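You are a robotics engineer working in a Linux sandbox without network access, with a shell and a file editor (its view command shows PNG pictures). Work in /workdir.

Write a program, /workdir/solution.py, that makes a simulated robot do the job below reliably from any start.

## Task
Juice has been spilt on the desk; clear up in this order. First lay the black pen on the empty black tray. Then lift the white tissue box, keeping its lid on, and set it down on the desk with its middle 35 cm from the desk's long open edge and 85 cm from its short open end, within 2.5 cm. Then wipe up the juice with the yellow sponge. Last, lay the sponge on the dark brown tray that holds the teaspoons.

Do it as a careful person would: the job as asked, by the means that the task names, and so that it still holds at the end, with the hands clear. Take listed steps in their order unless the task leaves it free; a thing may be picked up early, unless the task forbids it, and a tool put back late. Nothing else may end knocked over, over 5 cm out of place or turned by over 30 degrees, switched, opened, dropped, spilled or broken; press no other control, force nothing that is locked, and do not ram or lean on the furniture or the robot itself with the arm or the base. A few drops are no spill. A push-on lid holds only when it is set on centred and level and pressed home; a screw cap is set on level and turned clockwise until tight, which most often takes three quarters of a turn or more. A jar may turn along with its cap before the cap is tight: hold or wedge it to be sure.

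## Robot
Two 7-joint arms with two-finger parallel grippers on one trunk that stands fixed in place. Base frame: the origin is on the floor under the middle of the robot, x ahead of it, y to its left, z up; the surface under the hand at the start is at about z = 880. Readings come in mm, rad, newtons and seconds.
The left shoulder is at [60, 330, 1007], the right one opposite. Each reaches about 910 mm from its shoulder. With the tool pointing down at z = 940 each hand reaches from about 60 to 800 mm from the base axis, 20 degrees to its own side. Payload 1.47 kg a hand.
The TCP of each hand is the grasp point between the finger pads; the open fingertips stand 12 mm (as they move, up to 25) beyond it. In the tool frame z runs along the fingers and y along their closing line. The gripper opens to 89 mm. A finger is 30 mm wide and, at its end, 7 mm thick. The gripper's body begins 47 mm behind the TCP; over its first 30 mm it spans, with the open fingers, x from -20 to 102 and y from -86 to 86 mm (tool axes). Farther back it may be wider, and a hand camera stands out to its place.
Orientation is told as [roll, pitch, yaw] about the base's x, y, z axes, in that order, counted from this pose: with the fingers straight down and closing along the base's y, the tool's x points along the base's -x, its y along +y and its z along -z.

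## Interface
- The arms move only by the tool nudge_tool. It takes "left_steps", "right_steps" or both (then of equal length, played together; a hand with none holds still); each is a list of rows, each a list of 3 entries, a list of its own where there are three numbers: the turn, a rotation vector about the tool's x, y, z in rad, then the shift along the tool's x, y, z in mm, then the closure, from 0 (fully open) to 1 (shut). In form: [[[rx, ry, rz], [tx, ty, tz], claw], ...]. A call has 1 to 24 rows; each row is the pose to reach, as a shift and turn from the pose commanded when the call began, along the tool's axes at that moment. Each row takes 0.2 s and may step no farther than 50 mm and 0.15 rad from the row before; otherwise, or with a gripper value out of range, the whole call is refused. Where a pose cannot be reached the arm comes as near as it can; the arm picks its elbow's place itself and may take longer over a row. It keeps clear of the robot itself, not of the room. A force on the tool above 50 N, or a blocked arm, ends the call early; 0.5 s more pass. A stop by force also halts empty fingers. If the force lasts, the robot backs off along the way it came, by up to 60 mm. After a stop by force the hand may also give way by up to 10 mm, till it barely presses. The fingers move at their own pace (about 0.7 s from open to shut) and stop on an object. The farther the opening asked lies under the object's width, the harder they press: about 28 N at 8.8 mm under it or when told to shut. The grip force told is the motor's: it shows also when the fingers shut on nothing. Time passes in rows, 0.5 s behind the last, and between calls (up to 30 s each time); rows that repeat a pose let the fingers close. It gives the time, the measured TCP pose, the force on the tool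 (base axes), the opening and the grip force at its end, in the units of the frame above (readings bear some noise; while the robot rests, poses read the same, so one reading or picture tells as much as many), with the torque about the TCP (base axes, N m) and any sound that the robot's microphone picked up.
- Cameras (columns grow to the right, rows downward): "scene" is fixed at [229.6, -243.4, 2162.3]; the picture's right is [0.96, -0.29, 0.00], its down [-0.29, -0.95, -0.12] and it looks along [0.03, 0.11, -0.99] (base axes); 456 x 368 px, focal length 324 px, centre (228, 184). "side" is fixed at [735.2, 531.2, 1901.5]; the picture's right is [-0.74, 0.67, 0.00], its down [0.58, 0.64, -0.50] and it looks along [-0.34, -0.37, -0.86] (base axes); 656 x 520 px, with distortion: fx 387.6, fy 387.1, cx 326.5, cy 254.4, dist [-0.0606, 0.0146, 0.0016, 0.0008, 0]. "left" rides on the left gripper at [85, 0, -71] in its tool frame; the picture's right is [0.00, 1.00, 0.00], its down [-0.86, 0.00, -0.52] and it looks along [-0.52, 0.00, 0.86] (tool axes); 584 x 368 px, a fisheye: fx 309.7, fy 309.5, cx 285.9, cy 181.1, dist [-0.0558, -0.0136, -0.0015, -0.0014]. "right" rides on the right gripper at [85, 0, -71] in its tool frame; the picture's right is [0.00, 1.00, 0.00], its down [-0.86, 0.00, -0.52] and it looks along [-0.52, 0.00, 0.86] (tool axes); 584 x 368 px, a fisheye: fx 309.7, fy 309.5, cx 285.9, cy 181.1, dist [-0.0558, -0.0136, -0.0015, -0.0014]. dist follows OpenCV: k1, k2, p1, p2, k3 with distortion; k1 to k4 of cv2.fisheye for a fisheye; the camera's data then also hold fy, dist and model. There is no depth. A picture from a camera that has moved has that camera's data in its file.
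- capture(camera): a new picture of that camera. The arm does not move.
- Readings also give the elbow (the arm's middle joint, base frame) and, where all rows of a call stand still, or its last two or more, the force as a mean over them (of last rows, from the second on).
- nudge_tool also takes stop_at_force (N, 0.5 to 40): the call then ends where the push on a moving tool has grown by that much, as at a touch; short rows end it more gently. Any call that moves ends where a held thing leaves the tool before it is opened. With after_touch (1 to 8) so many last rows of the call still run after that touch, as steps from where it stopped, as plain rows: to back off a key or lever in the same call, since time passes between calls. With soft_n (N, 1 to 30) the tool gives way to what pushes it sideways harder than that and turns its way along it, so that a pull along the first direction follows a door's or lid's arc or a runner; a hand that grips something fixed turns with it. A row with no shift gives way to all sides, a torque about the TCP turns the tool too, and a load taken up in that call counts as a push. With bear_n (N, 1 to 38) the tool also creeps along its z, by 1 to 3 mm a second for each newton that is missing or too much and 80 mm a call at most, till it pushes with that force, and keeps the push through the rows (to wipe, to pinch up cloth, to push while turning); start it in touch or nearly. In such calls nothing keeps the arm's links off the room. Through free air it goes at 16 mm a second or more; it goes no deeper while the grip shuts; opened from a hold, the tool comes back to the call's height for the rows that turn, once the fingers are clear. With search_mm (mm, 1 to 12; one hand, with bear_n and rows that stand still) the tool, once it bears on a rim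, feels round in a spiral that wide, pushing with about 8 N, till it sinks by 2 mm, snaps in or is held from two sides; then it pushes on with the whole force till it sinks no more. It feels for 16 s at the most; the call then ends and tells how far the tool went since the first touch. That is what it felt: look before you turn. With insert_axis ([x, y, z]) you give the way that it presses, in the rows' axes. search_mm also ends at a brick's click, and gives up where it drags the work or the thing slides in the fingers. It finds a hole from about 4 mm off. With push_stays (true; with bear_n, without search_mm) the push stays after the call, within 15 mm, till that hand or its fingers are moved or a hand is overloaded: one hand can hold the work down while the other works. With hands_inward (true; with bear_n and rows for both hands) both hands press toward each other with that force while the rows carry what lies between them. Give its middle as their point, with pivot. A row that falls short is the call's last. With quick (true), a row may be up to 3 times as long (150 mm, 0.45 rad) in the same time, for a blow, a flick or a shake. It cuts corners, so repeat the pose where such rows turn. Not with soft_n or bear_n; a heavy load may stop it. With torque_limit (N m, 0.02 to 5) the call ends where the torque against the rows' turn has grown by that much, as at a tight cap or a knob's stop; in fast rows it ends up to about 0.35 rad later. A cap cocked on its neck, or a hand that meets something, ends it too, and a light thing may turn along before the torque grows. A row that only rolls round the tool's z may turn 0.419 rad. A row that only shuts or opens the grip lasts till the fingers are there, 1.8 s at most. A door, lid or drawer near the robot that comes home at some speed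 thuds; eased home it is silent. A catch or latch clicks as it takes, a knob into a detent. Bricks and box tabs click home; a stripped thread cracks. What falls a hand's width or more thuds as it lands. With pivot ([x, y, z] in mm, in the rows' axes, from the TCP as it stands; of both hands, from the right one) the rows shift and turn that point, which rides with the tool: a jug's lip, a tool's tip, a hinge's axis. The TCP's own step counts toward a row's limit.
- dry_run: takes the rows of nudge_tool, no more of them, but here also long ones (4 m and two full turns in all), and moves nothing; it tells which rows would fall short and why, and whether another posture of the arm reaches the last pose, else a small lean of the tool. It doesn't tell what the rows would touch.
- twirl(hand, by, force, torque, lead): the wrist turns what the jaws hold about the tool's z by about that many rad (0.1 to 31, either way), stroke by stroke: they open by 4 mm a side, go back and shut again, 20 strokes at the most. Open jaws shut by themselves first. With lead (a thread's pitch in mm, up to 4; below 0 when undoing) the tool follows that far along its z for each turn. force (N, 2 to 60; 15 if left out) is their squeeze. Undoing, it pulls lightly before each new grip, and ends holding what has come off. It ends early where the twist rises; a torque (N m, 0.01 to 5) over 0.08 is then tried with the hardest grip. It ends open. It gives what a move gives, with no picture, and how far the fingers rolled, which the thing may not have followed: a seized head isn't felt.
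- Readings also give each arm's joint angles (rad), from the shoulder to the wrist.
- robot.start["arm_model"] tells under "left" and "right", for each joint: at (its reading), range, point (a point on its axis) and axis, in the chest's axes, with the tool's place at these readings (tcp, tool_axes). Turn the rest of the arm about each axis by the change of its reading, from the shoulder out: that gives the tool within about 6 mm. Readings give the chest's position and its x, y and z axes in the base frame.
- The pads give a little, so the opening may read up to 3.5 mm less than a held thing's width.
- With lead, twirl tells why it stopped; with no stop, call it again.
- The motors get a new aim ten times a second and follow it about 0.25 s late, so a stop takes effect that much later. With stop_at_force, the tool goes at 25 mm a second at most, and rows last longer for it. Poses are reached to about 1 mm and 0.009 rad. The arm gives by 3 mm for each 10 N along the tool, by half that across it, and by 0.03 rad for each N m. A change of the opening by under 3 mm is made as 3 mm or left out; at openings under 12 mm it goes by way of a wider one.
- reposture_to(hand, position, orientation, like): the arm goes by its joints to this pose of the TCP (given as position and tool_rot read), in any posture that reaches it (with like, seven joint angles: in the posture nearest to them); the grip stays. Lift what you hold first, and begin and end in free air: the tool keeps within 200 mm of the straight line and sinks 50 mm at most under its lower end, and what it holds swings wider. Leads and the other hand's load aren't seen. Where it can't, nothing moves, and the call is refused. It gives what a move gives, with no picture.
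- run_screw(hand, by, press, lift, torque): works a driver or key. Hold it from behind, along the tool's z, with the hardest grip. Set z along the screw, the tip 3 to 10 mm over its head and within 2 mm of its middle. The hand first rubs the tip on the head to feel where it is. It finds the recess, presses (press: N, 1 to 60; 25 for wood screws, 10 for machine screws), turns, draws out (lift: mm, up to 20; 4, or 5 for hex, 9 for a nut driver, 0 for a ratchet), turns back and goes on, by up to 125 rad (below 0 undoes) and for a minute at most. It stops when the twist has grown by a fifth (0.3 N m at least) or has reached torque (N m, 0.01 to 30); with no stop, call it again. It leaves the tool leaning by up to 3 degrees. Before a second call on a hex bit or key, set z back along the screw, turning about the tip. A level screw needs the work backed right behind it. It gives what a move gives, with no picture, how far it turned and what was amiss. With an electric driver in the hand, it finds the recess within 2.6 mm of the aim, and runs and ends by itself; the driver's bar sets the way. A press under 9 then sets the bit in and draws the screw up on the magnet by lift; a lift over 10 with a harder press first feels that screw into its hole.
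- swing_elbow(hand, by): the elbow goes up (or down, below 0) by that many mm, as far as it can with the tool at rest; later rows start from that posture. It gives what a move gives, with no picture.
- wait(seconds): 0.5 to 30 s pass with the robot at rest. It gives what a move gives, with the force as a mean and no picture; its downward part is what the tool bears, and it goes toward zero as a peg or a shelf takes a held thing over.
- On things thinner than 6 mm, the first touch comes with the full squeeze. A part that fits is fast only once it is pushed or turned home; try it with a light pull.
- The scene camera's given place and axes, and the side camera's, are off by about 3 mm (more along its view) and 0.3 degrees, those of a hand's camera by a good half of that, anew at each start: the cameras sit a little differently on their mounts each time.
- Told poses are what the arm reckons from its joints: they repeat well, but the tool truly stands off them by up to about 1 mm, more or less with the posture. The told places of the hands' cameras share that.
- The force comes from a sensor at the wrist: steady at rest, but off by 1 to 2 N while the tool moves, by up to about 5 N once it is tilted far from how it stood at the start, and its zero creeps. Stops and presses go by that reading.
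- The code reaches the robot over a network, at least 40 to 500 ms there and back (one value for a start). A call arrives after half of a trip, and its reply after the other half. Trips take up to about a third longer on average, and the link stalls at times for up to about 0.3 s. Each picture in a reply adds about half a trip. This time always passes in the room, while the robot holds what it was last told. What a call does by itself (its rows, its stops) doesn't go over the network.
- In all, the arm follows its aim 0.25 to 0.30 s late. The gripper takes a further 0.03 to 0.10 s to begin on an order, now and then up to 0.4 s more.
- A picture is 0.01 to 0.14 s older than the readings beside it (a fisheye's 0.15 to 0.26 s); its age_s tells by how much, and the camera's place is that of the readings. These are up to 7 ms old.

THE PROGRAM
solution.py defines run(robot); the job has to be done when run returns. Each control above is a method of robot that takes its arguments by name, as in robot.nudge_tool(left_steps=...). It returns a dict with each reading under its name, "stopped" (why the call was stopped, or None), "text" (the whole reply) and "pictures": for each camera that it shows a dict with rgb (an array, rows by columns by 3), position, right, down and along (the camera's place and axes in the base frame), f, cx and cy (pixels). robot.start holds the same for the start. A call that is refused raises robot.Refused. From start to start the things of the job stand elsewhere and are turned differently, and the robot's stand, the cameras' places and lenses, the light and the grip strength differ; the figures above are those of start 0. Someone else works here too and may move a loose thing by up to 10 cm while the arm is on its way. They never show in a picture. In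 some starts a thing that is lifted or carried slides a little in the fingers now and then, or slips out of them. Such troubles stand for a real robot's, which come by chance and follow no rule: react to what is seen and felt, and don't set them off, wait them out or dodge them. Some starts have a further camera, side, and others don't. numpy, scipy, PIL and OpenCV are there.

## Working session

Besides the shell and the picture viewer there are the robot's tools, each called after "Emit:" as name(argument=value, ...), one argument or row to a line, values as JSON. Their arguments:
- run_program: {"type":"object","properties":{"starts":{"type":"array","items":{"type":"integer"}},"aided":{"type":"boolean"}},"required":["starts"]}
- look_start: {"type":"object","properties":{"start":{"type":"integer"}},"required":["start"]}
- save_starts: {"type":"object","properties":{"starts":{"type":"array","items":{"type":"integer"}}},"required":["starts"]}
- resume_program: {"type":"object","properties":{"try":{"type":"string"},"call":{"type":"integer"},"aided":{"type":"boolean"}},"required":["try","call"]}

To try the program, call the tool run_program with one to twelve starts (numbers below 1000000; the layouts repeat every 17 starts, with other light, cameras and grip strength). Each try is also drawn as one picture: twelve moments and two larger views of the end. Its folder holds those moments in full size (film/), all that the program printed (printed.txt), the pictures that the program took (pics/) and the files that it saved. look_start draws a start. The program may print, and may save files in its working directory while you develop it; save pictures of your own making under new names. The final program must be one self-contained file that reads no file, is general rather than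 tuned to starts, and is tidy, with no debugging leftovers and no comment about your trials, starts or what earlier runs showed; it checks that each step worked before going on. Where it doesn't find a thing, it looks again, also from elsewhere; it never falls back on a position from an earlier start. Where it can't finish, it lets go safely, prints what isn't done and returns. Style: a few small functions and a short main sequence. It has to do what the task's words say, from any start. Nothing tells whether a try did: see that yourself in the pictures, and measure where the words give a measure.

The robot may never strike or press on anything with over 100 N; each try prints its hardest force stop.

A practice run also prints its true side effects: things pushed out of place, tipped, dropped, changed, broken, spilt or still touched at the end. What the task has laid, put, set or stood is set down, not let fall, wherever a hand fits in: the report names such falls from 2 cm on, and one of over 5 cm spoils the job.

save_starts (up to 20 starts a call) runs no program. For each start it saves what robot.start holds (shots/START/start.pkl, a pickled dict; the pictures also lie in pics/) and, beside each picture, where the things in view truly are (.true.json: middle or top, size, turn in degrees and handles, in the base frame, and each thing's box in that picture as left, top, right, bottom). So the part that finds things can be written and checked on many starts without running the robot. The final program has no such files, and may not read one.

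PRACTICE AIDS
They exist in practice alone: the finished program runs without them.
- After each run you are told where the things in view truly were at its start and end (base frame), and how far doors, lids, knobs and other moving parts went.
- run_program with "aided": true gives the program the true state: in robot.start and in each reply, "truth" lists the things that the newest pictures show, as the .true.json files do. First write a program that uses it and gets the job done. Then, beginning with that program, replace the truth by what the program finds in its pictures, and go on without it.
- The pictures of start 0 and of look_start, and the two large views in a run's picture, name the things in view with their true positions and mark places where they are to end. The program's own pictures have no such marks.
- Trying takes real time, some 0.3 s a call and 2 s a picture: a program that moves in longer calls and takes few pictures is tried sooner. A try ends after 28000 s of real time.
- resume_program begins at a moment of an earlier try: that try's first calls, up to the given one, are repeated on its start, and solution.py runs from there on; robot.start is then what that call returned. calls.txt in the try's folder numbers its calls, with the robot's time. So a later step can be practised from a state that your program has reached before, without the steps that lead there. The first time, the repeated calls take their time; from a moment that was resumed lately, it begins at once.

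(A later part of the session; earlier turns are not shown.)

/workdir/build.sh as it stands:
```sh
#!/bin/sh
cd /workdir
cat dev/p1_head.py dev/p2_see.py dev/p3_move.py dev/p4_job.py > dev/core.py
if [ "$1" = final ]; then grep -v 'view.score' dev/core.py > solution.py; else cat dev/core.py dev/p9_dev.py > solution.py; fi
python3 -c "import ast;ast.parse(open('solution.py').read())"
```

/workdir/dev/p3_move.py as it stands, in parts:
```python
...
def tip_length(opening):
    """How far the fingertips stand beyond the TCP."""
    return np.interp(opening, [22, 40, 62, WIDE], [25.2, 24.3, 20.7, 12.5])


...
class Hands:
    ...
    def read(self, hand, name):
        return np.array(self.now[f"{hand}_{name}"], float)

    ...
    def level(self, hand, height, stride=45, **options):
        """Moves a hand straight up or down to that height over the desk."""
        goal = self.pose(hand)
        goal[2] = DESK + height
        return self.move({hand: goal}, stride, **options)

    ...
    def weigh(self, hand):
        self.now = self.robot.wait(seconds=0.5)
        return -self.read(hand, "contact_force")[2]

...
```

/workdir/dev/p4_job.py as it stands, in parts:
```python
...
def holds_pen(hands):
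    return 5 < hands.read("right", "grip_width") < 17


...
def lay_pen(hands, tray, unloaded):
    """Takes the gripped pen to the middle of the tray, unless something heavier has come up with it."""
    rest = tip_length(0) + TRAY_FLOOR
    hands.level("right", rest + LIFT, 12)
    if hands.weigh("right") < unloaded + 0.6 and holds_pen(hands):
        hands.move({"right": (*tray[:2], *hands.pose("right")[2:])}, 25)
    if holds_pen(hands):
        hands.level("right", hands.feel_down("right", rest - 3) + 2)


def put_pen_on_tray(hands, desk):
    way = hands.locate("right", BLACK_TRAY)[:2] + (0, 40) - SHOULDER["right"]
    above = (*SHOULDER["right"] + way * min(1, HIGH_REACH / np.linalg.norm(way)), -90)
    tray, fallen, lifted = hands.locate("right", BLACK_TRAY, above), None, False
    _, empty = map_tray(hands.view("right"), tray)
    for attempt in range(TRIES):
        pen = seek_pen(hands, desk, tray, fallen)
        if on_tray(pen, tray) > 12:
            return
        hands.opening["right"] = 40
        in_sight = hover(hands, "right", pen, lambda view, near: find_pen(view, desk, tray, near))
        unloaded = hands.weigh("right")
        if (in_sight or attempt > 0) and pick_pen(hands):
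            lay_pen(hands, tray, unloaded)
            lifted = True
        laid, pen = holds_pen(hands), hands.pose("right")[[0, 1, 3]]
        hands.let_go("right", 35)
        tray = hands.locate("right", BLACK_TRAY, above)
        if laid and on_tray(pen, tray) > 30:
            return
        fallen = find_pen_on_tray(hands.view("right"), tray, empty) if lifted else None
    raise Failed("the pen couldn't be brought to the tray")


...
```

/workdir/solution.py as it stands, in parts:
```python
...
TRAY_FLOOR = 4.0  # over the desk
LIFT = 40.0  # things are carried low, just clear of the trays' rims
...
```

```bash
cd /workdir && python3 - <<'E'
p='dev/p4_job.py'; s=open(p).read()
s=s.replace('''    """Takes the gripped pen to the middle of the tray, unless something heavier has come up with it."""
    rest = tip_length(0) + TRAY_FLOOR
    hands.level("right", rest + LIFT, 12)
    if hands.weigh("right") < unloaded + 0.6 and holds_pen(hands):''','''    """Takes the gripped pen to the middle of the tray. A grip by feel alone may have caught the tray's rim:
    given what the hand bore before such a grip, anything heavier than a pen is set straight back."""
    rest = tip_length(0) + TRAY_FLOOR
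    hands.level("right", rest + LIFT, 12)
    if (unloaded is None or hands.weigh("right") < unloaded + 0.6) and holds_pen(hands):''')
s=s.replace('''        unloaded = hands.weigh("right")
''','''        unloaded = None if in_sight else hands.weigh("right")
''')
open(p,'w').write(s)
p='dev/p3_move.py'; s=open(p).read()
s=s.replace("self.robot.wait(seconds=0.5)","self.robot.wait(seconds=1.5)")
open(p,'w').write(s)
E
./build.sh final && awk 'length>120' solution.py && sed -n '/^def lay_pen/,/^def box_poses/p' solution.py && md5sum solution.py
```

```text
def lay_pen(hands, tray, unloaded):
    """Takes the gripped pen to the middle of the tray. A grip by feel alone may have caught the tray's rim:
    given what the hand bore before such a grip, anything heavier than a pen is set straight back."""
    rest = tip_length(0) + TRAY_FLOOR
    hands.level("right", rest + LIFT, 12)
    if (unloaded is None or hands.weigh("right") < unloaded + 0.6) and holds_pen(hands):
        hands.move({"right": (*tray[:2], *hands.pose("right")[2:])}, 25)
    if holds_pen(hands):
        hands.level("right", hands.feel_down("right", rest - 3) + 2)


def put_pen_on_tray(hands, desk):
    way = hands.locate("right", BLACK_TRAY)[:2] + (0, 40) - SHOULDER["right"]
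    above = (*SHOULDER["right"] + way * min(1, HIGH_REACH / np.linalg.norm(way)), -90)
    tray, fallen, lifted = hands.locate("right", BLACK_TRAY, above), None, False
    _, empty = map_tray(hands.view("right"), tray)
    for attempt in range(TRIES):
        pen = seek_pen(hands, desk, tray, fallen)
        if on_tray(pen, tray) > 12:
            return
        hands.opening["right"] = 40
        in_sight = hover(hands, "right", pen, lambda view, near: find_pen(view, desk, tray, near))
        unloaded = None if in_sight else hands.weigh("right")
        if (in_sight or attempt > 0) and pick_pen(hands):
            lay_pen(hands, tray, unloaded)
            lifted = True
        laid, pen = holds_pen(hands), hands.pose("right")[[0, 1, 3]]
        hands.let_go("right", 35)
        tray = hands.locate("right", BLACK_TRAY, above)
        if laid and on_tray(pen, tray) > 30:
            return
        fallen = find_pen_on_tray(hands.view("right"), tray, empty) if lifted else None
    raise Failed("the pen couldn't be brought to the tray")


def box_poses(box, height, gap=20):
54001a288528ddcf6985adea9c19c8e2  solution.py
```

Emit:
run_program(
  starts=[112,8007],
)

```text
start 112: the program ran to its end; ended at 174 s after 87 calls; force stops 0; side effects: none; picture: runs/021_start112/film.png
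truly, at the start (base frame, mm): pen middle [349.0, -252.0, 885.0], turned 1.0 degrees; black tray top [420.0, -510.0, 884.0], turned 61.0 degrees; tissue box middle [410.0, -50.0, 907.0], turned 180.0 degrees; desk top top [591.0, -128.0, 880.0], turned 180.0 degrees; sponge middle [400.0, 250.0, 895.0]; brown tray top [715.0, 190.0, 884.0], turned 180.0 degrees; tissue box lid middle [410.0, -50.0, 935.0], turned 180.0 degrees; tissue middle [410.0, -50.0, 930.0], its own corners [[505.0, -4.0, 930.0], [315.0, -4.0, 930.0], [315.0, -96.0, 930.0], [505.0, -96.0, 930.0]], 100% lying open; serving tray middle [420.0, -510.0, 889.0], turned 61.0 degrees
truly, at the end (base frame, mm): pen middle [423.0, -511.0, 889.0], turned 2.0 degrees; black tray top [420.0, -510.0, 884.0], turned 61.0 degrees; tissue box middle [585.0, -183.0, 907.0], turned 178.0 degrees; desk top top [591.0, -128.0, 880.0], turned 180.0 degrees; sponge middle [620.0, 140.0, 899.0]; brown tray top [715.0, 190.0, 884.0], turned 180.0 degrees; kettle lid middle [681.0, 514.0, 1095.0], turned to -0.0 degrees (shut 0.0, open 82.0); tissue box lid middle [585.0, -183.0, 935.0], turned 178.0 degrees; tissue middle [584.0, -184.0, 930.0], its own corners [[680.0, -140.0, 930.0], [490.0, -136.0, 930.0], [488.0, -228.0, 930.0], [678.0, -232.0, 930.0]], 100% lying open; kettle switch middle [584.0, 462.0, 918.0], turned to 0.0 degrees (shut 0.0, open 14.0); serving tray middle [420.0, -510.0, 889.0], turned 61.0 degrees; kettle middle [680.0, 486.0, 994.0], turned -90.0 degrees
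truly, parts that move: kettle lid turns from 0 (shut) to 82 (open) degrees: -0 at the start, -0 to -0 on the way, -0 at the end; kettle switch turns from 0 (shut) to 14 (open) degrees: 0 at the start, 0 to 0 on the way, 0 at the end; volume down key slides from 0 (shut) to 1 (open) mm: -0 at the start, -0 to -0 on the way, -0 at the end; channel down key slides from 0 (shut) to 1 (open) mm: -0 at the start, -0 to -0 on the way, -0 at the end; ok key slides from 0 (shut) to 1 (open) mm: -0 at the start, -0 to -0 on the way, -0 at the end; spray bottle trigger turns from 0 (shut) to 20 (open) degrees: -0 at the start, -0 to -0 on the way, -0 at the end

start 8007: the program ran to its end; ended at 163 s after 87 calls; force stops 0; side effects: none; picture: runs/021_start8007/film.png
truly, at the start (base frame, mm): pen middle [199.0, -202.0, 885.0], turned 94.0 degrees; black tray top [368.0, -488.0, 884.0], turned 171.0 degrees; tissue box middle [360.0, 0.0, 907.0], turned 180.0 degrees; desk top top [541.0, -78.0, 880.0], turned 180.0 degrees; sponge middle [350.0, 300.0, 895.0]; brown tray top [665.0, 240.0, 884.0], turned 180.0 degrees; tissue box lid middle [360.0, 0.0, 935.0], turned 180.0 degrees; tissue middle [360.0, 0.0, 930.0], its own corners [[455.0, 46.0, 930.0], [265.0, 46.0, 930.0], [265.0, -46.0, 930.0], [455.0, -46.0, 930.0]], 100% lying open; teaspoon middle [653.0, 240.0, 891.0], turned -90.0 degrees; tea tray middle [665.0, 240.0, 889.0], turned 180.0 degrees; teaspoon middle [685.0, 240.0, 891.0], turned -90.0 degrees; serving tray middle [368.0, -488.0, 889.0], turned 171.0 degrees; coaster middle [710.0, 15.0, 883.0], turned -165.0 degrees
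truly, at the end (base frame, mm): pen middle [368.0, -488.0, 889.0], turned 92.0 degrees; black tray top [368.0, -488.0, 884.0], turned 171.0 degrees; tissue box middle [532.0, -133.0, 907.0], turned 179.0 degrees; desk top top [541.0, -78.0, 880.0], turned 180.0 degrees; sponge middle [569.0, 191.0, 899.0]; brown tray top [665.0, 240.0, 884.0], turned 180.0 degrees; kettle lid middle [631.0, 564.0, 1095.0], turned to -0.0 degrees (shut 0.0, open 82.0); tissue box lid middle [532.0, -133.0, 935.0], turned 179.0 degrees; tissue middle [531.0, -134.0, 930.0], its own corners [[627.0, -89.0, 930.0], [437.0, -86.0, 930.0], [435.0, -178.0, 930.0], [625.0, -181.0, 930.0]], 100% lying open; kettle switch middle [534.0, 512.0, 918.0], turned to 0.0 degrees (shut 0.0, open 14.0); serving tray middle [368.0, -488.0, 889.0], turned 171.0 degrees; lid middle [750.0, -420.0, 1090.0], turned 180.0 degrees; kettle middle [630.0, 536.0, 994.0], turned -90.0 degrees
truly, parts that move: kettle lid turns from 0 (shut) to 82 (open) degrees: -0 at the start, -0 to -0 on the way, -0 at the end; kettle switch turns from 0 (shut) to 14 (open) degrees: 0 at the start, 0 to 0 on the way, 0 at the end; socket switch turns from -7 (shut) to 7 (open) degrees: -7 at the start, -7 to -7 on the way, -7 at the end; spray bottle trigger turns from 0 (shut) to 20 (open) degrees: -0 at the start, -0 to -0 on the way, -0 at the end
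```

Emit:
run_program(
  starts=[10201,20403,30605,40807,51009,61215,71416,81606,91808,102011,112213,122400],
)

```text
start 10201: the program ran to its end; ended at 182 s after 86 calls; force stops 0; side effects: none; picture: runs/022_start10201/film.png
truly, at the start (base frame, mm): pen middle [351.0, -161.0, 885.0], turned 83.0 degrees; black tray top [466.0, -502.0, 884.0], turned 27.0 degrees; tissue box middle [410.0, 0.0, 907.0], turned 180.0 degrees; desk top top [591.0, -78.0, 880.0], turned 180.0 degrees; sponge middle [400.0, 300.0, 895.0]; brown tray top [715.0, 240.0, 884.0], turned 180.0 degrees; tissue box lid middle [410.0, 0.0, 935.0], turned 180.0 degrees; tissue middle [410.0, 0.0, 930.0], its own corners [[505.0, 46.0, 930.0], [315.0, 46.0, 930.0], [315.0, -46.0, 930.0], [505.0, -46.0, 930.0]], 100% lying open
truly, at the end (base frame, mm): pen middle [466.0, -491.0, 889.0], turned 83.0 degrees; black tray top [466.0, -502.0, 884.0], turned 27.0 degrees; tissue box middle [582.0, -136.0, 907.0], turned 180.0 degrees; desk top top [591.0, -78.0, 880.0], turned 180.0 degrees; sponge middle [625.0, 189.0, 899.0]; brown tray top [715.0, 240.0, 884.0], turned 180.0 degrees; tissue box lid middle [582.0, -136.0, 935.0], turned 180.0 degrees; tissue middle [581.0, -137.0, 930.0], its own corners [[676.0, -91.0, 930.0], [486.0, -91.0, 930.0], [486.0, -183.0, 930.0], [676.0, -183.0, 930.0]], 100% lying open; kettle lid middle [681.0, 564.0, 1095.0], turned to -0.0 degrees (shut 0.0, open 82.0); serving tray middle [466.0, -502.0, 889.0], turned 27.0 degrees; kettle switch middle [584.0, 512.0, 918.0], turned to 0.0 degrees (shut 0.0, open 14.0)
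truly, parts that move: kettle lid turns from 0 (shut) to 82 (open) degrees: -0 at the start, -0 to -0 on the way, -0 at the end; kettle switch turns from 0 (shut) to 14 (open) degrees: 0 at the start, 0 to 0 on the way, 0 at the end; socket switch turns from -7 (shut) to 7 (open) degrees: -7 at the start, -7 to -7 on the way, -7 at the end; spray bottle trigger turns from 0 (shut) to 20 (open) degrees: -0 at the start, -0 to -0 on the way, -0 at the end

start 20403: the program ran to its end; ended at 160 s after 86 calls; force stops 0; side effects: none; picture: runs/022_start20403/film.png
truly, at the start (base frame, mm): pen middle [249.0, -174.0, 885.0], turned 74.0 degrees; black tray top [421.0, -539.0, 884.0], turned 7.0 degrees; tissue box middle [360.0, 0.0, 907.0], turned 180.0 degrees; desk top top [541.0, -78.0, 880.0], turned 180.0 degrees; sponge middle [350.0, 300.0, 895.0]; brown tray top [665.0, 240.0, 884.0], turned 180.0 degrees; tissue box lid middle [360.0, 0.0, 935.0], turned 180.0 degrees; tissue middle [360.0, 0.0, 930.0], its own corners [[455.0, 46.0, 930.0], [265.0, 46.0, 930.0], [265.0, -46.0, 930.0], [455.0, -46.0, 930.0]], 100% lying open; teaspoon middle [653.0, 240.0, 891.0], turned -90.0 degrees; tea tray middle [665.0, 240.0, 889.0], turned 180.0 degrees; teaspoon middle [685.0, 240.0, 891.0], turned -90.0 degrees
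truly, at the end (base frame, mm): pen middle [425.0, -529.0, 889.0], turned 75.0 degrees; black tray top [421.0, -539.0, 884.0], turned 7.0 degrees; tissue box middle [536.0, -132.0, 907.0], turned 179.0 degrees; desk top top [541.0, -78.0, 880.0], turned 180.0 degrees; sponge middle [573.0, 186.0, 899.0]; brown tray top [665.0, 240.0, 884.0], turned 180.0 degrees; kettle lid middle [631.0, 564.0, 1095.0], turned to -0.0 degrees (shut 0.0, open 82.0); tissue box lid middle [536.0, -132.0, 935.0], turned 179.0 degrees; tissue middle [535.0, -133.0, 930.0], its own corners [[630.0, -88.0, 930.0], [440.0, -86.0, 930.0], [439.0, -178.0, 930.0], [629.0, -180.0, 930.0]], 100% lying open; kettle switch middle [534.0, 512.0, 918.0], turned to 0.0 degrees (shut 0.0, open 14.0); lid middle [750.0, -420.0, 1090.0], turned 180.0 degrees; kettle middle [630.0, 536.0, 994.0], turned -90.0 degrees; serving tray middle [421.0, -539.0, 889.0], turned 7.0 degrees
truly, parts that move: kettle lid turns from 0 (shut) to 82 (open) degrees: -0 at the start, -0 to -0 on the way, -0 at the end; kettle switch turns from 0 (shut) to 14 (open) degrees: 0 at the start, 0 to 0 on the way, 0 at the end; dryer mains switch turns from -7 (shut) to 7 (open) degrees: -7 at the start, -7 to -7 on the way, -7 at the end; socket switch turns from -7 (shut) to 7 (open) degrees: -7 at the start, -7 to -7 on the way, -7 at the end; spray bottle trigger turns from 0 (shut) to 20 (open) degrees: -0 at the start, -0 to -0 on the way, -0 at the end

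start 30605: the program ran to its end; ended at 167 s after 87 calls; force stops 0; side effects: none; picture: runs/022_start30605/film.png
truly, at the start (base frame, mm): pen middle [269.0, -148.0, 885.0], turned 128.0 degrees; black tray top [443.0, -520.0, 884.0], turned -105.0 degrees; tissue box middle [360.0, 0.0, 907.0], turned 180.0 degrees; desk top top [541.0, -78.0, 880.0], turned 180.0 degrees; sponge middle [350.0, 300.0, 895.0]; brown tray top [665.0, 240.0, 884.0], turned 180.0 degrees; tissue box lid middle [360.0, 0.0, 935.0], turned 180.0 degrees; tissue middle [360.0, 0.0, 930.0], its own corners [[455.0, 46.0, 930.0], [265.0, 46.0, 930.0], [265.0, -46.0, 930.0], [455.0, -46.0, 930.0]], 100% lying open; teaspoon middle [653.0, 240.0, 891.0], turned -90.0 degrees; tea tray middle [665.0, 240.0, 889.0], turned 180.0 degrees; teaspoon middle [685.0, 240.0, 891.0], turned -90.0 degrees
truly, at the end (base frame, mm): pen middle [439.0, -514.0, 889.0], turned 127.0 degrees; black tray top [443.0, -520.0, 884.0], turned -105.0 degrees; tissue box middle [536.0, -133.0, 907.0], turned 179.0 degrees; desk top top [541.0, -78.0, 880.0], turned 180.0 degrees; sponge middle [572.0, 190.0, 899.0]; brown tray top [665.0, 240.0, 884.0], turned 180.0 degrees; kettle lid middle [631.0, 564.0, 1095.0], turned to -0.0 degrees (shut 0.0, open 82.0); tissue box lid middle [536.0, -133.0, 935.0], turned 179.0 degrees; tissue middle [536.0, -134.0, 930.0], its own corners [[631.0, -89.0, 930.0], [441.0, -87.0, 930.0], [440.0, -179.0, 930.0], [630.0, -181.0, 930.0]], 100% lying open; kettle switch middle [534.0, 512.0, 918.0], turned to 0.0 degrees (shut 0.0, open 14.0); lid middle [750.0, -420.0, 1090.0], turned 180.0 degrees; serving tray middle [443.0, -520.0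, 889.0], turned -105.0 degrees; kettle middle [630.0, 536.0, 994.0], turned -90.0 degrees
truly, parts that move: kettle lid turns from 0 (shut) to 82 (open) degrees: -0 at the start, -0 to -0 on the way, -0 at the end; kettle switch turns from 0 (shut) to 14 (open) degrees: 0 at the start, 0 to 0 on the way, 0 at the end; dryer mains switch turns from -7 (shut) to 7 (open) degrees: -7 at the start, -7 to -7 on the way, -7 at the end; socket switch turns from -7 (shut) to 7 (open) degrees: -7 at the start, -7 to -7 on the way, -7 at the end; spray bottle trigger turns from 0 (shut) to 20 (open) degrees: -0 at the start, -0 to -0 on the way, -0 at the end

start 40807: the program ran to its end; ended at 223 s after 157 calls; force stops 0; side effects: none; picture: runs/022_start40807/film.png
truly, at the start (base frame, mm): pen middle [297.0, -54.0, 885.0], turned -25.0 degrees; black tray top [399.0, -459.0, 884.0], turned 84.0 degrees; tissue box middle [360.0, 100.0, 907.0], turned 180.0 degrees; desk top top [541.0, 23.0, 880.0], turned -180.0 degrees; sponge middle [350.0, 400.0, 895.0]; brown tray top [665.0, 340.0, 884.0], turned 180.0 degrees; teaspoon middle [653.0, 340.0, 891.0], turned -90.0 degrees; tissue box lid middle [360.0, 100.0, 935.0], turned 180.0 degrees; tea tray middle [665.0, 340.0, 889.0], turned 180.0 degrees; tissue middle [360.0, 100.0, 930.0], its own corners [[455.0, 146.0, 930.0], [265.0, 146.0, 930.0], [265.0, 54.0, 930.0], [455.0, 54.0, 930.0]], 100% lying open; teaspoon middle [685.0, 340.0, 891.0], turned -90.0 degrees; tea stick middle [751.0, 405.0, 950.0], turned 180.0 degrees; kettle switch middle [533.0, 613.0, 918.0], turned to 0.0 degrees (shut 0.0, open 14.0); tea stick middle [772.0, 393.0, 950.0], turned 180.0 degrees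; tea stick middle [772.0, 417.0, 950.0], turned 180.0 degrees; kettle lid middle [631.0, 665.0, 1095.0], turned to -0.0 degrees (shut 0.0, open 82.0)
truly, at the end (base frame, mm): pen middle [398.0, -460.0, 889.0], turned -25.0 degrees; black tray top [399.0, -459.0, 884.0], turned 84.0 degrees; tissue box middle [360.0, 100.0, 907.0], turned 180.0 degrees; desk top top [541.0, 23.0, 880.0], turned -180.0 degrees; sponge middle [350.0, 400.0, 895.0]; brown tray top [665.0, 340.0, 884.0], turned 180.0 degrees; tissue box lid middle [360.0, 100.0, 935.0], turned 180.0 degrees; serving tray middle [399.0, -459.0, 889.0], turned 84.0 degrees; tissue middle [360.0, 100.0, 930.0], its own corners [[455.0, 146.0, 930.0], [265.0, 146.0, 930.0], [265.0, 54.0, 930.0], [455.0, 54.0, 930.0]], 100% lying open; lid middle [750.0, -320.0, 1090.0], turned 180.0 degrees; kettle lid middle [631.0, 665.0, 1095.0], turned to -0.0 degrees (shut 0.0, open 82.0)
truly, parts that move: kettle switch turns from 0 (shut) to 14 (open) degrees: 0 at the start, 0 to 0 on the way, 0 at the end; kettle lid turns from 0 (shut) to 82 (open) degrees: -0 at the start, -0 to -0 on the way, -0 at the end; top drawer slides from 0 (shut) to 370 (open) mm: 0 at the start, 0 to 0 on the way, 0 at the end; middle drawer slides from 0 (shut) to 370 (open) mm: 0 at the start, 0 to 0 on the way, 0 at the end; socket switch turns from -7 (shut) to 7 (open) degrees: -7 at the start, -7 to -7 on the way, -7 at the end
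Stopped: the box couldn't be set down at its place. Not done: tissue box to its place, wiping up the juice, sponge onto the brown tray.

start 51009: the program ran to its end; ended at 166 s after 87 calls; force stops 0; side effects: none; picture: runs/022_start51009/film.png
truly, at the start (base frame, mm): pen middle [353.0, -195.0, 885.0], turned 20.0 degrees; black tray top [400.0, -468.0, 884.0], turned 25.0 degrees; tissue box middle [410.0, 0.0, 907.0], turned 180.0 degrees; desk top top [591.0, -78.0, 880.0], turned 180.0 degrees; sponge middle [400.0, 300.0, 895.0]; brown tray top [715.0, 240.0, 884.0], turned 180.0 degrees; tissue box lid middle [410.0, 0.0, 935.0], turned 180.0 degrees; tissue middle [410.0, 0.0, 930.0], its own corners [[505.0, 46.0, 930.0], [315.0, 46.0, 930.0], [315.0, -46.0, 930.0], [505.0, -46.0, 930.0]], 100% lying open; teaspoon middle [703.0, 240.0, 891.0], turned -90.0 degrees; tea tray middle [715.0, 240.0, 889.0], turned 180.0 degrees; teaspoon middle [735.0, 240.0, 891.0], turned -90.0 degrees
truly, at the end (base frame, mm): pen middle [407.0, -474.0, 888.0], turned 18.0 degrees; black tray top [400.0, -468.0, 884.0], turned 25.0 degrees; tissue box middle [587.0, -133.0, 907.0], turned 179.0 degrees; desk top top [591.0, -78.0, 880.0], turned 180.0 degrees; sponge middle [627.0, 187.0, 899.0]; brown tray top [715.0, 240.0, 884.0], turned 180.0 degrees; serving tray middle [400.0, -468.0, 889.0], turned 25.0 degrees; kettle lid middle [681.0, 564.0, 1095.0], turned to -0.0 degrees (shut 0.0, open 82.0); tissue box lid middle [587.0, -133.0, 935.0], turned 179.0 degrees; tissue middle [587.0, -134.0, 930.0], its own corners [[682.0, -89.0, 930.0], [492.0, -87.0, 930.0], [491.0, -179.0, 930.0], [681.0, -181.0, 930.0]],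 100% lying open; kettle switch middle [584.0, 512.0, 918.0], turned to 0.0 degrees (shut 0.0, open 14.0)
truly, parts that move: kettle lid turns from 0 (shut) to 82 (open) degrees: -0 at the start, -0 to -0 on the way, -0 at the end; kettle switch turns from 0 (shut) to 14 (open) degrees: 0 at the start, 0 to 0 on the way, 0 at the end; spray bottle trigger turns from 0 (shut) to 20 (open) degrees: -0 at the start, -0 to -0 on the way, -0 at the end

start 61215: the program ran to its end; ended at 187 s after 87 calls; force stops 0; side effects: none; picture: runs/022_start61215/film.png
truly, at the start (base frame, mm): pen middle [299.0, -225.0, 885.0], turned -150.0 degrees; black tray top [399.0, -484.0, 884.0], turned -88.0 degrees; tissue box middle [410.0, 0.0, 907.0], turned 180.0 degrees; desk top top [591.0, -78.0, 880.0], turned 180.0 degrees; sponge middle [400.0, 300.0, 895.0]; brown tray top [715.0, 240.0, 884.0], turned 180.0 degrees; tissue box lid middle [410.0, 0.0, 935.0], turned 180.0 degrees; tissue middle [410.0, 0.0, 930.0], its own corners [[505.0, 46.0, 930.0], [315.0, 46.0, 930.0], [315.0, -46.0, 930.0], [505.0, -46.0, 930.0]], 100% lying open; serving tray middle [399.0, -484.0, 889.0], turned -88.0 degrees; teaspoon middle [703.0, 240.0, 891.0], turned -90.0 degrees; tea tray middle [715.0, 240.0, 889.0], turned 180.0 degrees
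truly, at the end (base frame, mm): pen middle [393.0, -479.0, 888.0], turned -150.0 degrees; black tray top [399.0, -484.0, 884.0], turned -88.0 degrees; tissue box middle [586.0, -135.0, 907.0], turned 180.0 degrees; desk top top [591.0, -78.0, 880.0], turned 180.0 degrees; sponge middle [623.0, 198.0, 899.0]; brown tray top [715.0, 240.0, 884.0], turned 180.0 degrees; serving tray middle [399.0, -484.0, 889.0], turned -88.0 degrees; kettle lid middle [681.0, 564.0, 1095.0], turned to -0.0 degrees (shut 0.0, open 82.0); tissue box lid middle [586.0, -135.0, 935.0], turned 180.0 degrees; tissue middle [586.0, -135.0, 930.0], its own corners [[681.0, -90.0, 930.0], [491.0, -89.0, 930.0], [491.0, -181.0, 930.0], [681.0, -182.0, 930.0]], 100% lying open; kettle switch middle [584.0, 512.0, 918.0], turned to 0.0 degrees (shut 0.0, open 14.0)
truly, parts that move: kettle lid turns from 0 (shut) to 82 (open) degrees: -0 at the start, -0 to -0 on the way, -0 at the end; kettle switch turns from 0 (shut) to 14 (open) degrees: 0 at the start, 0 to 0 on the way, 0 at the end; socket switch turns from -7 (shut) to 7 (open) degrees: -7 at the start, -7 to -7 on the way, -7 at the end; spray bottle trigger turns from 0 (shut) to 20 (open) degrees: -0 at the start, -0 to -0 on the way, -0 at the end

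start 71416: the program ran to its end; ended at 168 s after 88 calls; force stops 0; side effects: none; picture: runs/022_start71416/film.png
truly, at the start (base frame, mm): pen middle [308.0, -326.0, 885.0], turned 150.0 degrees; black tray top [411.0, -519.0, 884.0], turned 180.0 degrees; tissue box middle [360.0, 0.0, 907.0], turned 180.0 degrees; desk top top [541.0, -78.0, 880.0], turned 180.0 degrees; sponge middle [350.0, 300.0, 895.0]; brown tray top [665.0, 240.0, 884.0], turned 180.0 degrees; tissue box lid middle [360.0, 0.0, 935.0], turned 180.0 degrees; tissue middle [360.0, 0.0, 930.0], its own corners [[455.0, 46.0, 930.0], [265.0, 46.0, 930.0], [265.0, -46.0, 930.0], [455.0, -46.0, 930.0]], 100% lying open; teaspoon middle [653.0, 240.0, 891.0], turned -90.0 degrees; tea tray middle [665.0, 240.0, 889.0], turned 180.0 degrees; teaspoon middle [685.0, 240.0, 891.0], turned -90.0 degrees; coaster middle [710.0, 15.0, 883.0], turned -165.0 degrees
truly, at the end (base frame, mm): pen middle [403.0, -516.0, 889.0], turned 148.0 degrees; black tray top [411.0, -519.0, 884.0], turned 180.0 degrees; tissue box middle [537.0, -132.0, 907.0], turned -180.0 degrees; desk top top [541.0, -78.0, 880.0], turned 180.0 degrees; sponge middle [574.0, 189.0, 899.0]; brown tray top [665.0, 240.0, 884.0], turned 180.0 degrees; kettle lid middle [631.0, 564.0, 1095.0], turned to -0.0 degrees (shut 0.0, open 82.0); tissue box lid middle [537.0, -132.0, 935.0], turned -180.0 degrees; tissue middle [537.0, -132.0, 930.0], its own corners [[631.0, -86.0, 930.0], [442.0, -86.0, 930.0], [442.0, -178.0, 930.0], [631.0, -178.0, 930.0]], 100% lying open; kettle switch middle [534.0, 512.0, 918.0], turned to 0.0 degrees (shut 0.0, open 14.0); serving tray middle [411.0, -519.0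, 889.0], turned 180.0 degrees; lid middle [750.0, -420.0, 1090.0], turned 180.0 degrees; kettle middle [630.0, 536.0, 994.0], turned -90.0 degrees
truly, parts that move: kettle lid turns from 0 (shut) to 82 (open) degrees: -0 at the start, -0 to -0 on the way, -0 at the end; kettle switch turns from 0 (shut) to 14 (open) degrees: 0 at the start, 0 to 0 on the way, 0 at the end; dryer mains switch turns from -7 (shut) to 7 (open) degrees: -7 at the start, -7 to -7 on the way, -7 at the end; socket switch turns from -7 (shut) to 7 (open) degrees: -7 at the start, -7 to -7 on the way, -7 at the end; spray bottle trigger turns from 0 (shut) to 20 (open) degrees: -0 at the start, -0 to -0 on the way, -0 at the end

start 81606: the program ran to its end; ended at 202 s after 101 calls; force stops 0; side effects: none; picture: runs/022_start81606/film.png
truly, at the start (base frame, mm): pen middle [290.0, -226.0, 885.0], turned 48.0 degrees; black tray top [482.0, -641.0, 884.0], turned -168.0 degrees; tissue box middle [410.0, -50.0, 907.0], turned 180.0 degrees; desk top top [591.0, -128.0, 880.0], turned 180.0 degrees; sponge middle [400.0, 250.0, 895.0]; brown tray top [715.0, 190.0, 884.0], turned 180.0 degrees; tissue box lid middle [410.0, -50.0, 935.0], turned 180.0 degrees; tissue middle [410.0, -50.0, 930.0], its own corners [[505.0, -4.0, 930.0], [315.0, -4.0, 930.0], [315.0, -96.0, 930.0], [505.0, -96.0, 930.0]], 100% lying open; teaspoon middle [703.0, 190.0, 891.0], turned -90.0 degrees
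truly, at the end (base frame, mm): pen middle [477.0, -647.0, 888.0], turned 44.0 degrees; black tray top [482.0, -641.0, 884.0], turned -168.0 degrees; tissue box middle [587.0, -187.0, 907.0], turned 178.0 degrees; desk top top [591.0, -128.0, 880.0], turned 180.0 degrees; sponge middle [622.0, 150.0, 899.0]; brown tray top [715.0, 190.0, 884.0], turned 180.0 degrees; kettle lid middle [681.0, 514.0, 1095.0], turned to -0.0 degrees (shut 0.0, open 82.0); tissue box lid middle [587.0, -187.0, 935.0], turned 178.0 degrees; tissue middle [587.0, -187.0, 930.0], its own corners [[683.0, -144.0, 930.0], [493.0, -138.0, 930.0], [491.0, -230.0, 930.0], [680.0, -236.0, 930.0]], 100% lying open; kettle switch middle [584.0, 462.0, 918.0], turned to 0.0 degrees (shut 0.0, open 14.0); kettle middle [680.0, 486.0, 994.0], turned -90.0 degrees
truly, parts that move: kettle lid turns from 0 (shut) to 82 (open) degrees: -0 at the start, -0 to -0 on the way, -0 at the end; kettle switch turns from 0 (shut) to 14 (open) degrees: 0 at the start, 0 to 0 on the way, 0 at the end; socket switch turns from -7 (shut) to 7 (open) degrees: -7 at the start, -7 to -7 on the way, -7 at the end; spray bottle trigger turns from 0 (shut) to 20 (open) degrees: -0 at the start, -0 to -0 on the way, -0 at the end

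start 91808: the program ran to its end; ended at 202 s after 101 calls; force stops 0; side effects: none; picture: runs/022_start91808/film.png
truly, at the start (base frame, mm): pen middle [253.0, -133.0, 885.0], turned 142.0 degrees; black tray top [299.0, -368.0, 884.0], turned 92.0 degrees; tissue box middle [360.0, 0.0, 907.0], turned 180.0 degrees; desk top top [541.0, -78.0, 880.0], turned 180.0 degrees; sponge middle [350.0, 300.0, 895.0]; brown tray top [665.0, 240.0, 884.0], turned 180.0 degrees; tissue box lid middle [360.0, 0.0, 935.0], turned 180.0 degrees; tissue middle [360.0, 0.0, 930.0], its own corners [[455.0, 46.0, 930.0], [265.0, 46.0, 930.0], [265.0, -46.0, 930.0], [455.0, -46.0, 930.0]], 100% lying open; serving tray middle [299.0, -368.0, 889.0], turned 92.0 degrees; teaspoon middle [653.0, 240.0, 891.0], turned -90.0 degrees
truly, at the end (base frame, mm): pen middle [289.0, -363.0, 888.0], turned 141.0 degrees; black tray top [299.0, -368.0, 884.0], turned 92.0 degrees; tissue box middle [534.0, -133.0, 907.0], turned 180.0 degrees; desk top top [541.0, -78.0, 880.0], turned 180.0 degrees; sponge middle [571.0, 187.0, 899.0]; brown tray top [665.0, 240.0, 884.0], turned 180.0 degrees; serving tray middle [299.0, -368.0, 889.0], turned 92.0 degrees; kettle lid middle [631.0, 564.0, 1095.0], turned to -0.0 degrees (shut 0.0, open 82.0); tissue box lid middle [534.0, -133.0, 935.0], turned 180.0 degrees; tissue middle [533.0, -134.0, 930.0], its own corners [[629.0, -89.0, 930.0], [439.0, -88.0, 930.0], [438.0, -180.0, 930.0], [628.0, -181.0, 930.0]], 100% lying open; kettle switch middle [534.0, 512.0, 918.0], turned to 0.0 degrees (shut 0.0, open 14.0); lid middle [750.0, -420.0, 1090.0], turned 180.0 degrees; kettle middle [630.0, 536.0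, 994.0], turned -90.0 degrees
truly, parts that move: kettle lid turns from 0 (shut) to 82 (open) degrees: -0 at the start, -0 to -0 on the way, -0 at the end; kettle switch turns from 0 (shut) to 14 (open) degrees: 0 at the start, 0 to 0 on the way, 0 at the end

start 102011: the program ran to its end; ended at 176 s after 89 calls; force stops 0; side effects: none; picture: runs/022_start102011/film.png
truly, at the start (base frame, mm): pen middle [361.0, -279.0, 885.0], turned 176.0 degrees; black tray top [477.0, -492.0, 884.0], turned 19.0 degrees; tissue box middle [410.0, 50.0, 907.0], turned 180.0 degrees; desk top top [591.0, -28.0, 880.0], turned 180.0 degrees; sponge middle [400.0, 350.0, 895.0]; brown tray top [715.0, 290.0, 884.0], turned 180.0 degrees; tissue box lid middle [410.0, 50.0, 935.0], turned 180.0 degrees; tissue middle [410.0, 50.0, 930.0], its own corners [[505.0, 96.0, 930.0], [315.0, 96.0, 930.0], [315.0, 4.0, 930.0], [505.0, 4.0, 930.0]], 100% lying open; serving tray middle [477.0, -492.0, 889.0], turned 19.0 degrees
truly, at the end (base frame, mm): pen middle [469.0, -492.0, 889.0], turned 176.0 degrees; black tray top [477.0, -492.0, 884.0], turned 19.0 degrees; tissue box middle [586.0, -84.0, 907.0], turned 178.0 degrees; desk top top [591.0, -28.0, 880.0], turned 180.0 degrees; sponge middle [623.0, 222.0, 899.0]; brown tray top [715.0, 290.0, 884.0], turned 180.0 degrees; serving tray middle [477.0, -492.0, 889.0], turned 19.0 degrees; tissue box lid middle [586.0, -84.0, 935.0], turned 178.0 degrees; tissue middle [585.0, -84.0, 930.0], its own corners [[682.0, -41.0, 930.0], [492.0, -35.0, 930.0], [489.0, -127.0, 930.0], [679.0, -133.0, 930.0]], 100% lying open; kettle lid middle [681.0, 614.0, 1095.0], turned to -0.0 degrees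 (shut 0.0, open 82.0); kettle switch middle [584.0, 562.0, 918.0], turned to 0.0 degrees (shut 0.0, open 14.0)
truly, parts that move: kettle lid turns from 0 (shut) to 82 (open) degrees: -0 at the start, -0 to -0 on the way, -0 at the end; kettle switch turns from 0 (shut) to 14 (open) degrees: 0 at the start, 0 to 0 on the way, 0 at the end; dryer mains switch turns from -7 (shut) to 7 (open) degrees: -7 at the start, -7 to -7 on the way, -7 at the end; socket switch turns from -7 (shut) to 7 (open) degrees: -7 at the start, -7 to -7 on the way, -7 at the end; volume down key slides from 0 (shut) to 1 (open) mm: -0 at the start, -0 to -0 on the way, -0 at the end; volume up key slides from 0 (shut) to 1 (open) mm: -0 at the start, -0 to -0 on the way, -0 at the end; channel down key slides from 0 (shut) to 1 (open) mm: -0 at the start, -0 to -0 on the way, -0 at the end; spray bottle trigger turns from 0 (shut) to 20 (open) degrees: -0 at the start, -0 to -0 on the way, -0 at the end

start 112213: the program ran to its end; ended at 165 s after 86 calls; force stops 0; side effects: none; picture: runs/022_start112213/film.png
truly, at the start (base frame, mm): pen middle [256.0, -52.0, 885.0], turned -92.0 degrees; black tray top [366.0, -409.0, 884.0], turned -132.0 degrees; tissue box middle [360.0, 100.0, 907.0], turned 180.0 degrees; desk top top [541.0, 23.0, 880.0], turned -180.0 degrees; sponge middle [350.0, 400.0, 895.0]; brown tray top [665.0, 340.0, 884.0], turned 180.0 degrees; tissue box lid middle [360.0, 100.0, 935.0], turned 180.0 degrees; tissue middle [360.0, 100.0, 930.0], its own corners [[455.0, 146.0, 930.0], [265.0, 146.0, 930.0], [265.0, 54.0, 930.0], [455.0, 54.0, 930.0]], 100% lying open
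truly, at the end (base frame, mm): pen middle [367.0, -419.0, 889.0], turned -89.0 degrees; black tray top [366.0, -409.0, 884.0], turned -132.0 degrees; tissue box middle [533.0, -37.0, 907.0], turned 179.0 degrees; desk top top [541.0, 23.0, 880.0], turned -180.0 degrees; sponge middle [572.0, 272.0, 899.0]; brown tray top [665.0, 340.0, 884.0], turned 180.0 degrees; serving tray middle [366.0, -409.0, 889.0], turned -132.0 degrees; lid middle [750.0, -320.0, 1090.0], turned 180.0 degrees; tissue box lid middle [533.0, -37.0, 935.0], turned 179.0 degrees; tissue middle [532.0, -37.0, 930.0], its own corners [[627.0, 8.0, 930.0], [437.0, 10.0, 930.0], [436.0, -82.0, 930.0], [626.0, -84.0, 930.0]], 100% lying open; kettle lid middle [631.0, 665.0, 1095.0], turned to -0.0 degrees (shut 0.0, open 82.0)
truly, parts that move: kettle lid turns from 0 (shut) to 82 (open) degrees: -0 at the start, -0 to -0 on the way, -0 at the end; kettle switch turns from 0 (shut) to 14 (open) degrees: 0 at the start, 0 to 0 on the way, 0 at the end; socket switch turns from -7 (shut) to 7 (open) degrees: -7 at the start, -7 to -7 on the way, -7 at the end; spray bottle trigger turns from 0 (shut) to 20 (open) degrees: -0 at the start, -0 to -0 on the way, -0 at the end

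start 122400: the program ran to its end; ended at 173 s after 86 calls; force stops 0; side effects: none; picture: runs/022_start122400/film.png
truly, at the start (base frame, mm): pen middle [199.0, -202.0, 885.0], turned 94.0 degrees; black tray top [368.0, -488.0, 884.0], turned 171.0 degrees; tissue box middle [360.0, 0.0, 907.0], turned 180.0 degrees; desk top top [541.0, -78.0, 880.0], turned 180.0 degrees; sponge middle [350.0, 300.0, 895.0]; brown tray top [665.0, 240.0, 884.0], turned 180.0 degrees; tissue box lid middle [360.0, 0.0, 935.0], turned 180.0 degrees; tissue middle [360.0, 0.0, 930.0], its own corners [[455.0, 46.0, 930.0], [265.0, 46.0, 930.0], [265.0, -46.0, 930.0], [455.0, -46.0, 930.0]], 100% lying open; teaspoon middle [653.0, 240.0, 891.0], turned -90.0 degrees; tea tray middle [665.0, 240.0, 889.0], turned 180.0 degrees; teaspoon middle [685.0, 240.0, 891.0], turned -90.0 degrees; coaster middle [710.0, 15.0, 883.0], turned -165.0 degrees
truly, at the end (base frame, mm): pen middle [369.0, -478.0, 889.0], turned 92.0 degrees; black tray top [368.0, -488.0, 884.0], turned 171.0 degrees; tissue box middle [535.0, -133.0, 907.0], turned 179.0 degrees; desk top top [541.0, -78.0, 880.0], turned 180.0 degrees; sponge middle [575.0, 187.0, 899.0]; brown tray top [665.0, 240.0, 884.0], turned 180.0 degrees; kettle lid middle [631.0, 564.0, 1095.0], turned to -0.0 degrees (shut 0.0, open 82.0); tissue box lid middle [535.0, -133.0, 935.0], turned 179.0 degrees; tissue middle [535.0, -134.0, 930.0], its own corners [[631.0, -90.0, 930.0], [441.0, -86.0, 930.0], [439.0, -178.0, 930.0], [629.0, -182.0, 930.0]], 100% lying open; kettle switch middle [534.0, 512.0, 918.0], turned to 0.0 degrees (shut 0.0, open 14.0); serving tray middle [368.0, -488.0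, 889.0], turned 171.0 degrees; lid middle [750.0, -420.0, 1090.0], turned 180.0 degrees; kettle middle [630.0, 536.0, 994.0], turned -90.0 degrees
truly, parts that move: kettle lid turns from 0 (shut) to 82 (open) degrees: -0 at the start, -0 to -0 on the way, -0 at the end; kettle switch turns from 0 (shut) to 14 (open) degrees: 0 at the start, 0 to 0 on the way, 0 at the end; socket switch turns from -7 (shut) to 7 (open) degrees: -7 at the start, -7 to -7 on the way, -7 at the end; spray bottle trigger turns from 0 (shut) to 20 (open) degrees: -0 at the start, -0 to -0 on the way, -0 at the end
```

```bash
cd /workdir && python3 dev/fin.py 022; for d in runs/022_*; do echo ${d#*start} $(awk '{printf "%s", substr($4,1,1)}' $d/calls.txt); done; md5sum solution.py runs/022_*/solution.py | cut -c1-32 | uniq -c
```

```text
022_start10201 calls 86 waits at [] ''
022_start20403 calls 86 waits at [] ''
022_start30605 calls 87 waits at [] ''
022_start40807 calls 157 waits at [] "Stopped: the box couldn't be set down at its place. Not done: tissue box to its place, wiping up the juice, sponge onto the brown tray.\n"
022_start51009 calls 87 waits at [] ''
022_start61215 calls 87 waits at [] ''
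022_start71416 calls 88 waits at [] ''
022_start81606 calls 101 waits at [] ''
022_start91808 calls 101 waits at [] ''
022_start102011 calls 89 waits at [] ''
022_start112213 calls 86 waits at [] ''
022_start122400 calls 86 waits at [] ''
10201 ncnccncnccncncncnnnnnnnnnnncncnccnccnnnnnnnnnnnnccnncncncncncnnnnnnnnnnnnnnnncnnnnnccn
102011 ncnccncnccncnncncnnnnnnnnnnncncncnccnccnnnnnnnnnnnnccnncncncncncnnnnnnnnnnnnnnnncnnnnnccn
112213 ncnccncnccncncncnnnnnnnnnnncncnccnccnnnnnnnnnnnnccnncncncncncnnnnnnnnnnnnnnnncnnnnnccn
122400 ncnccncnccncncncnnnnnnnnnnncncnccnccnnnnnnnnnnnnccnncncncncncnnnnnnnnnnnnnnnncnnnnnccn
20403 ncnccncnccncncncnnnnnnnnnnncncnccnccnnnnnnnnnnnnccnncncncncncnnnnnnnnnnnnnnnncnnnnnccn
30605 ncnccncnccncncncnnnnnnnnnnnncncnccnccnnnnnnnnnnnnccnncncncncncnnnnnnnnnnnnnnnncnnnnnccn
40807 ncnnccncnccncncncnnnnnnnnnnnncncnccnccnnnnnnnnnnnnnnnccnccnccnnnnnnnnnnnnnccnccnccnnnnnnnnnnnnccnccnccnnnnnnnnnnnnccnccnccnnnnnnnnnnnnccnccnccnnnnnnnnnnnnccn
51009 ncnccncnccncnncncnnnnnnnnnnncncnccnccnnnnnnnnnnnnccnncncncncncnnnnnnnnnnnnnnnncnnnnnccn
61215 ncnccncnccncnncncnnnnnnnnnnncncnccnccnnnnnnnnnnnnccnncncncncncnnnnnnnnnnnnnnnncnnnnnccn
71416 ncnccncnccncnncncnnnnnnnnnnnncncnccnccnnnnnnnnnnnnccnncncncncncnnnnnnnnnnnnnnnncnnnnnccn
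81606 ncnccncnccncncncnnnnnnncncncncnnnnnnnnnnnncncnccnccnnnnnnnnnnnnccnncncncncncnnnnnnnnnnnnnnnncnnnnnccn
91808 ncnccncnccncncncnnnnnnncncncncnnnnnnnnnnnncncnccnccnnnnnnnnnnnnccnncncncncncnnnnnnnnnnnnnnnncnnnnnccn
     13 54001a288528ddcf6985adea9c19c8e2
```

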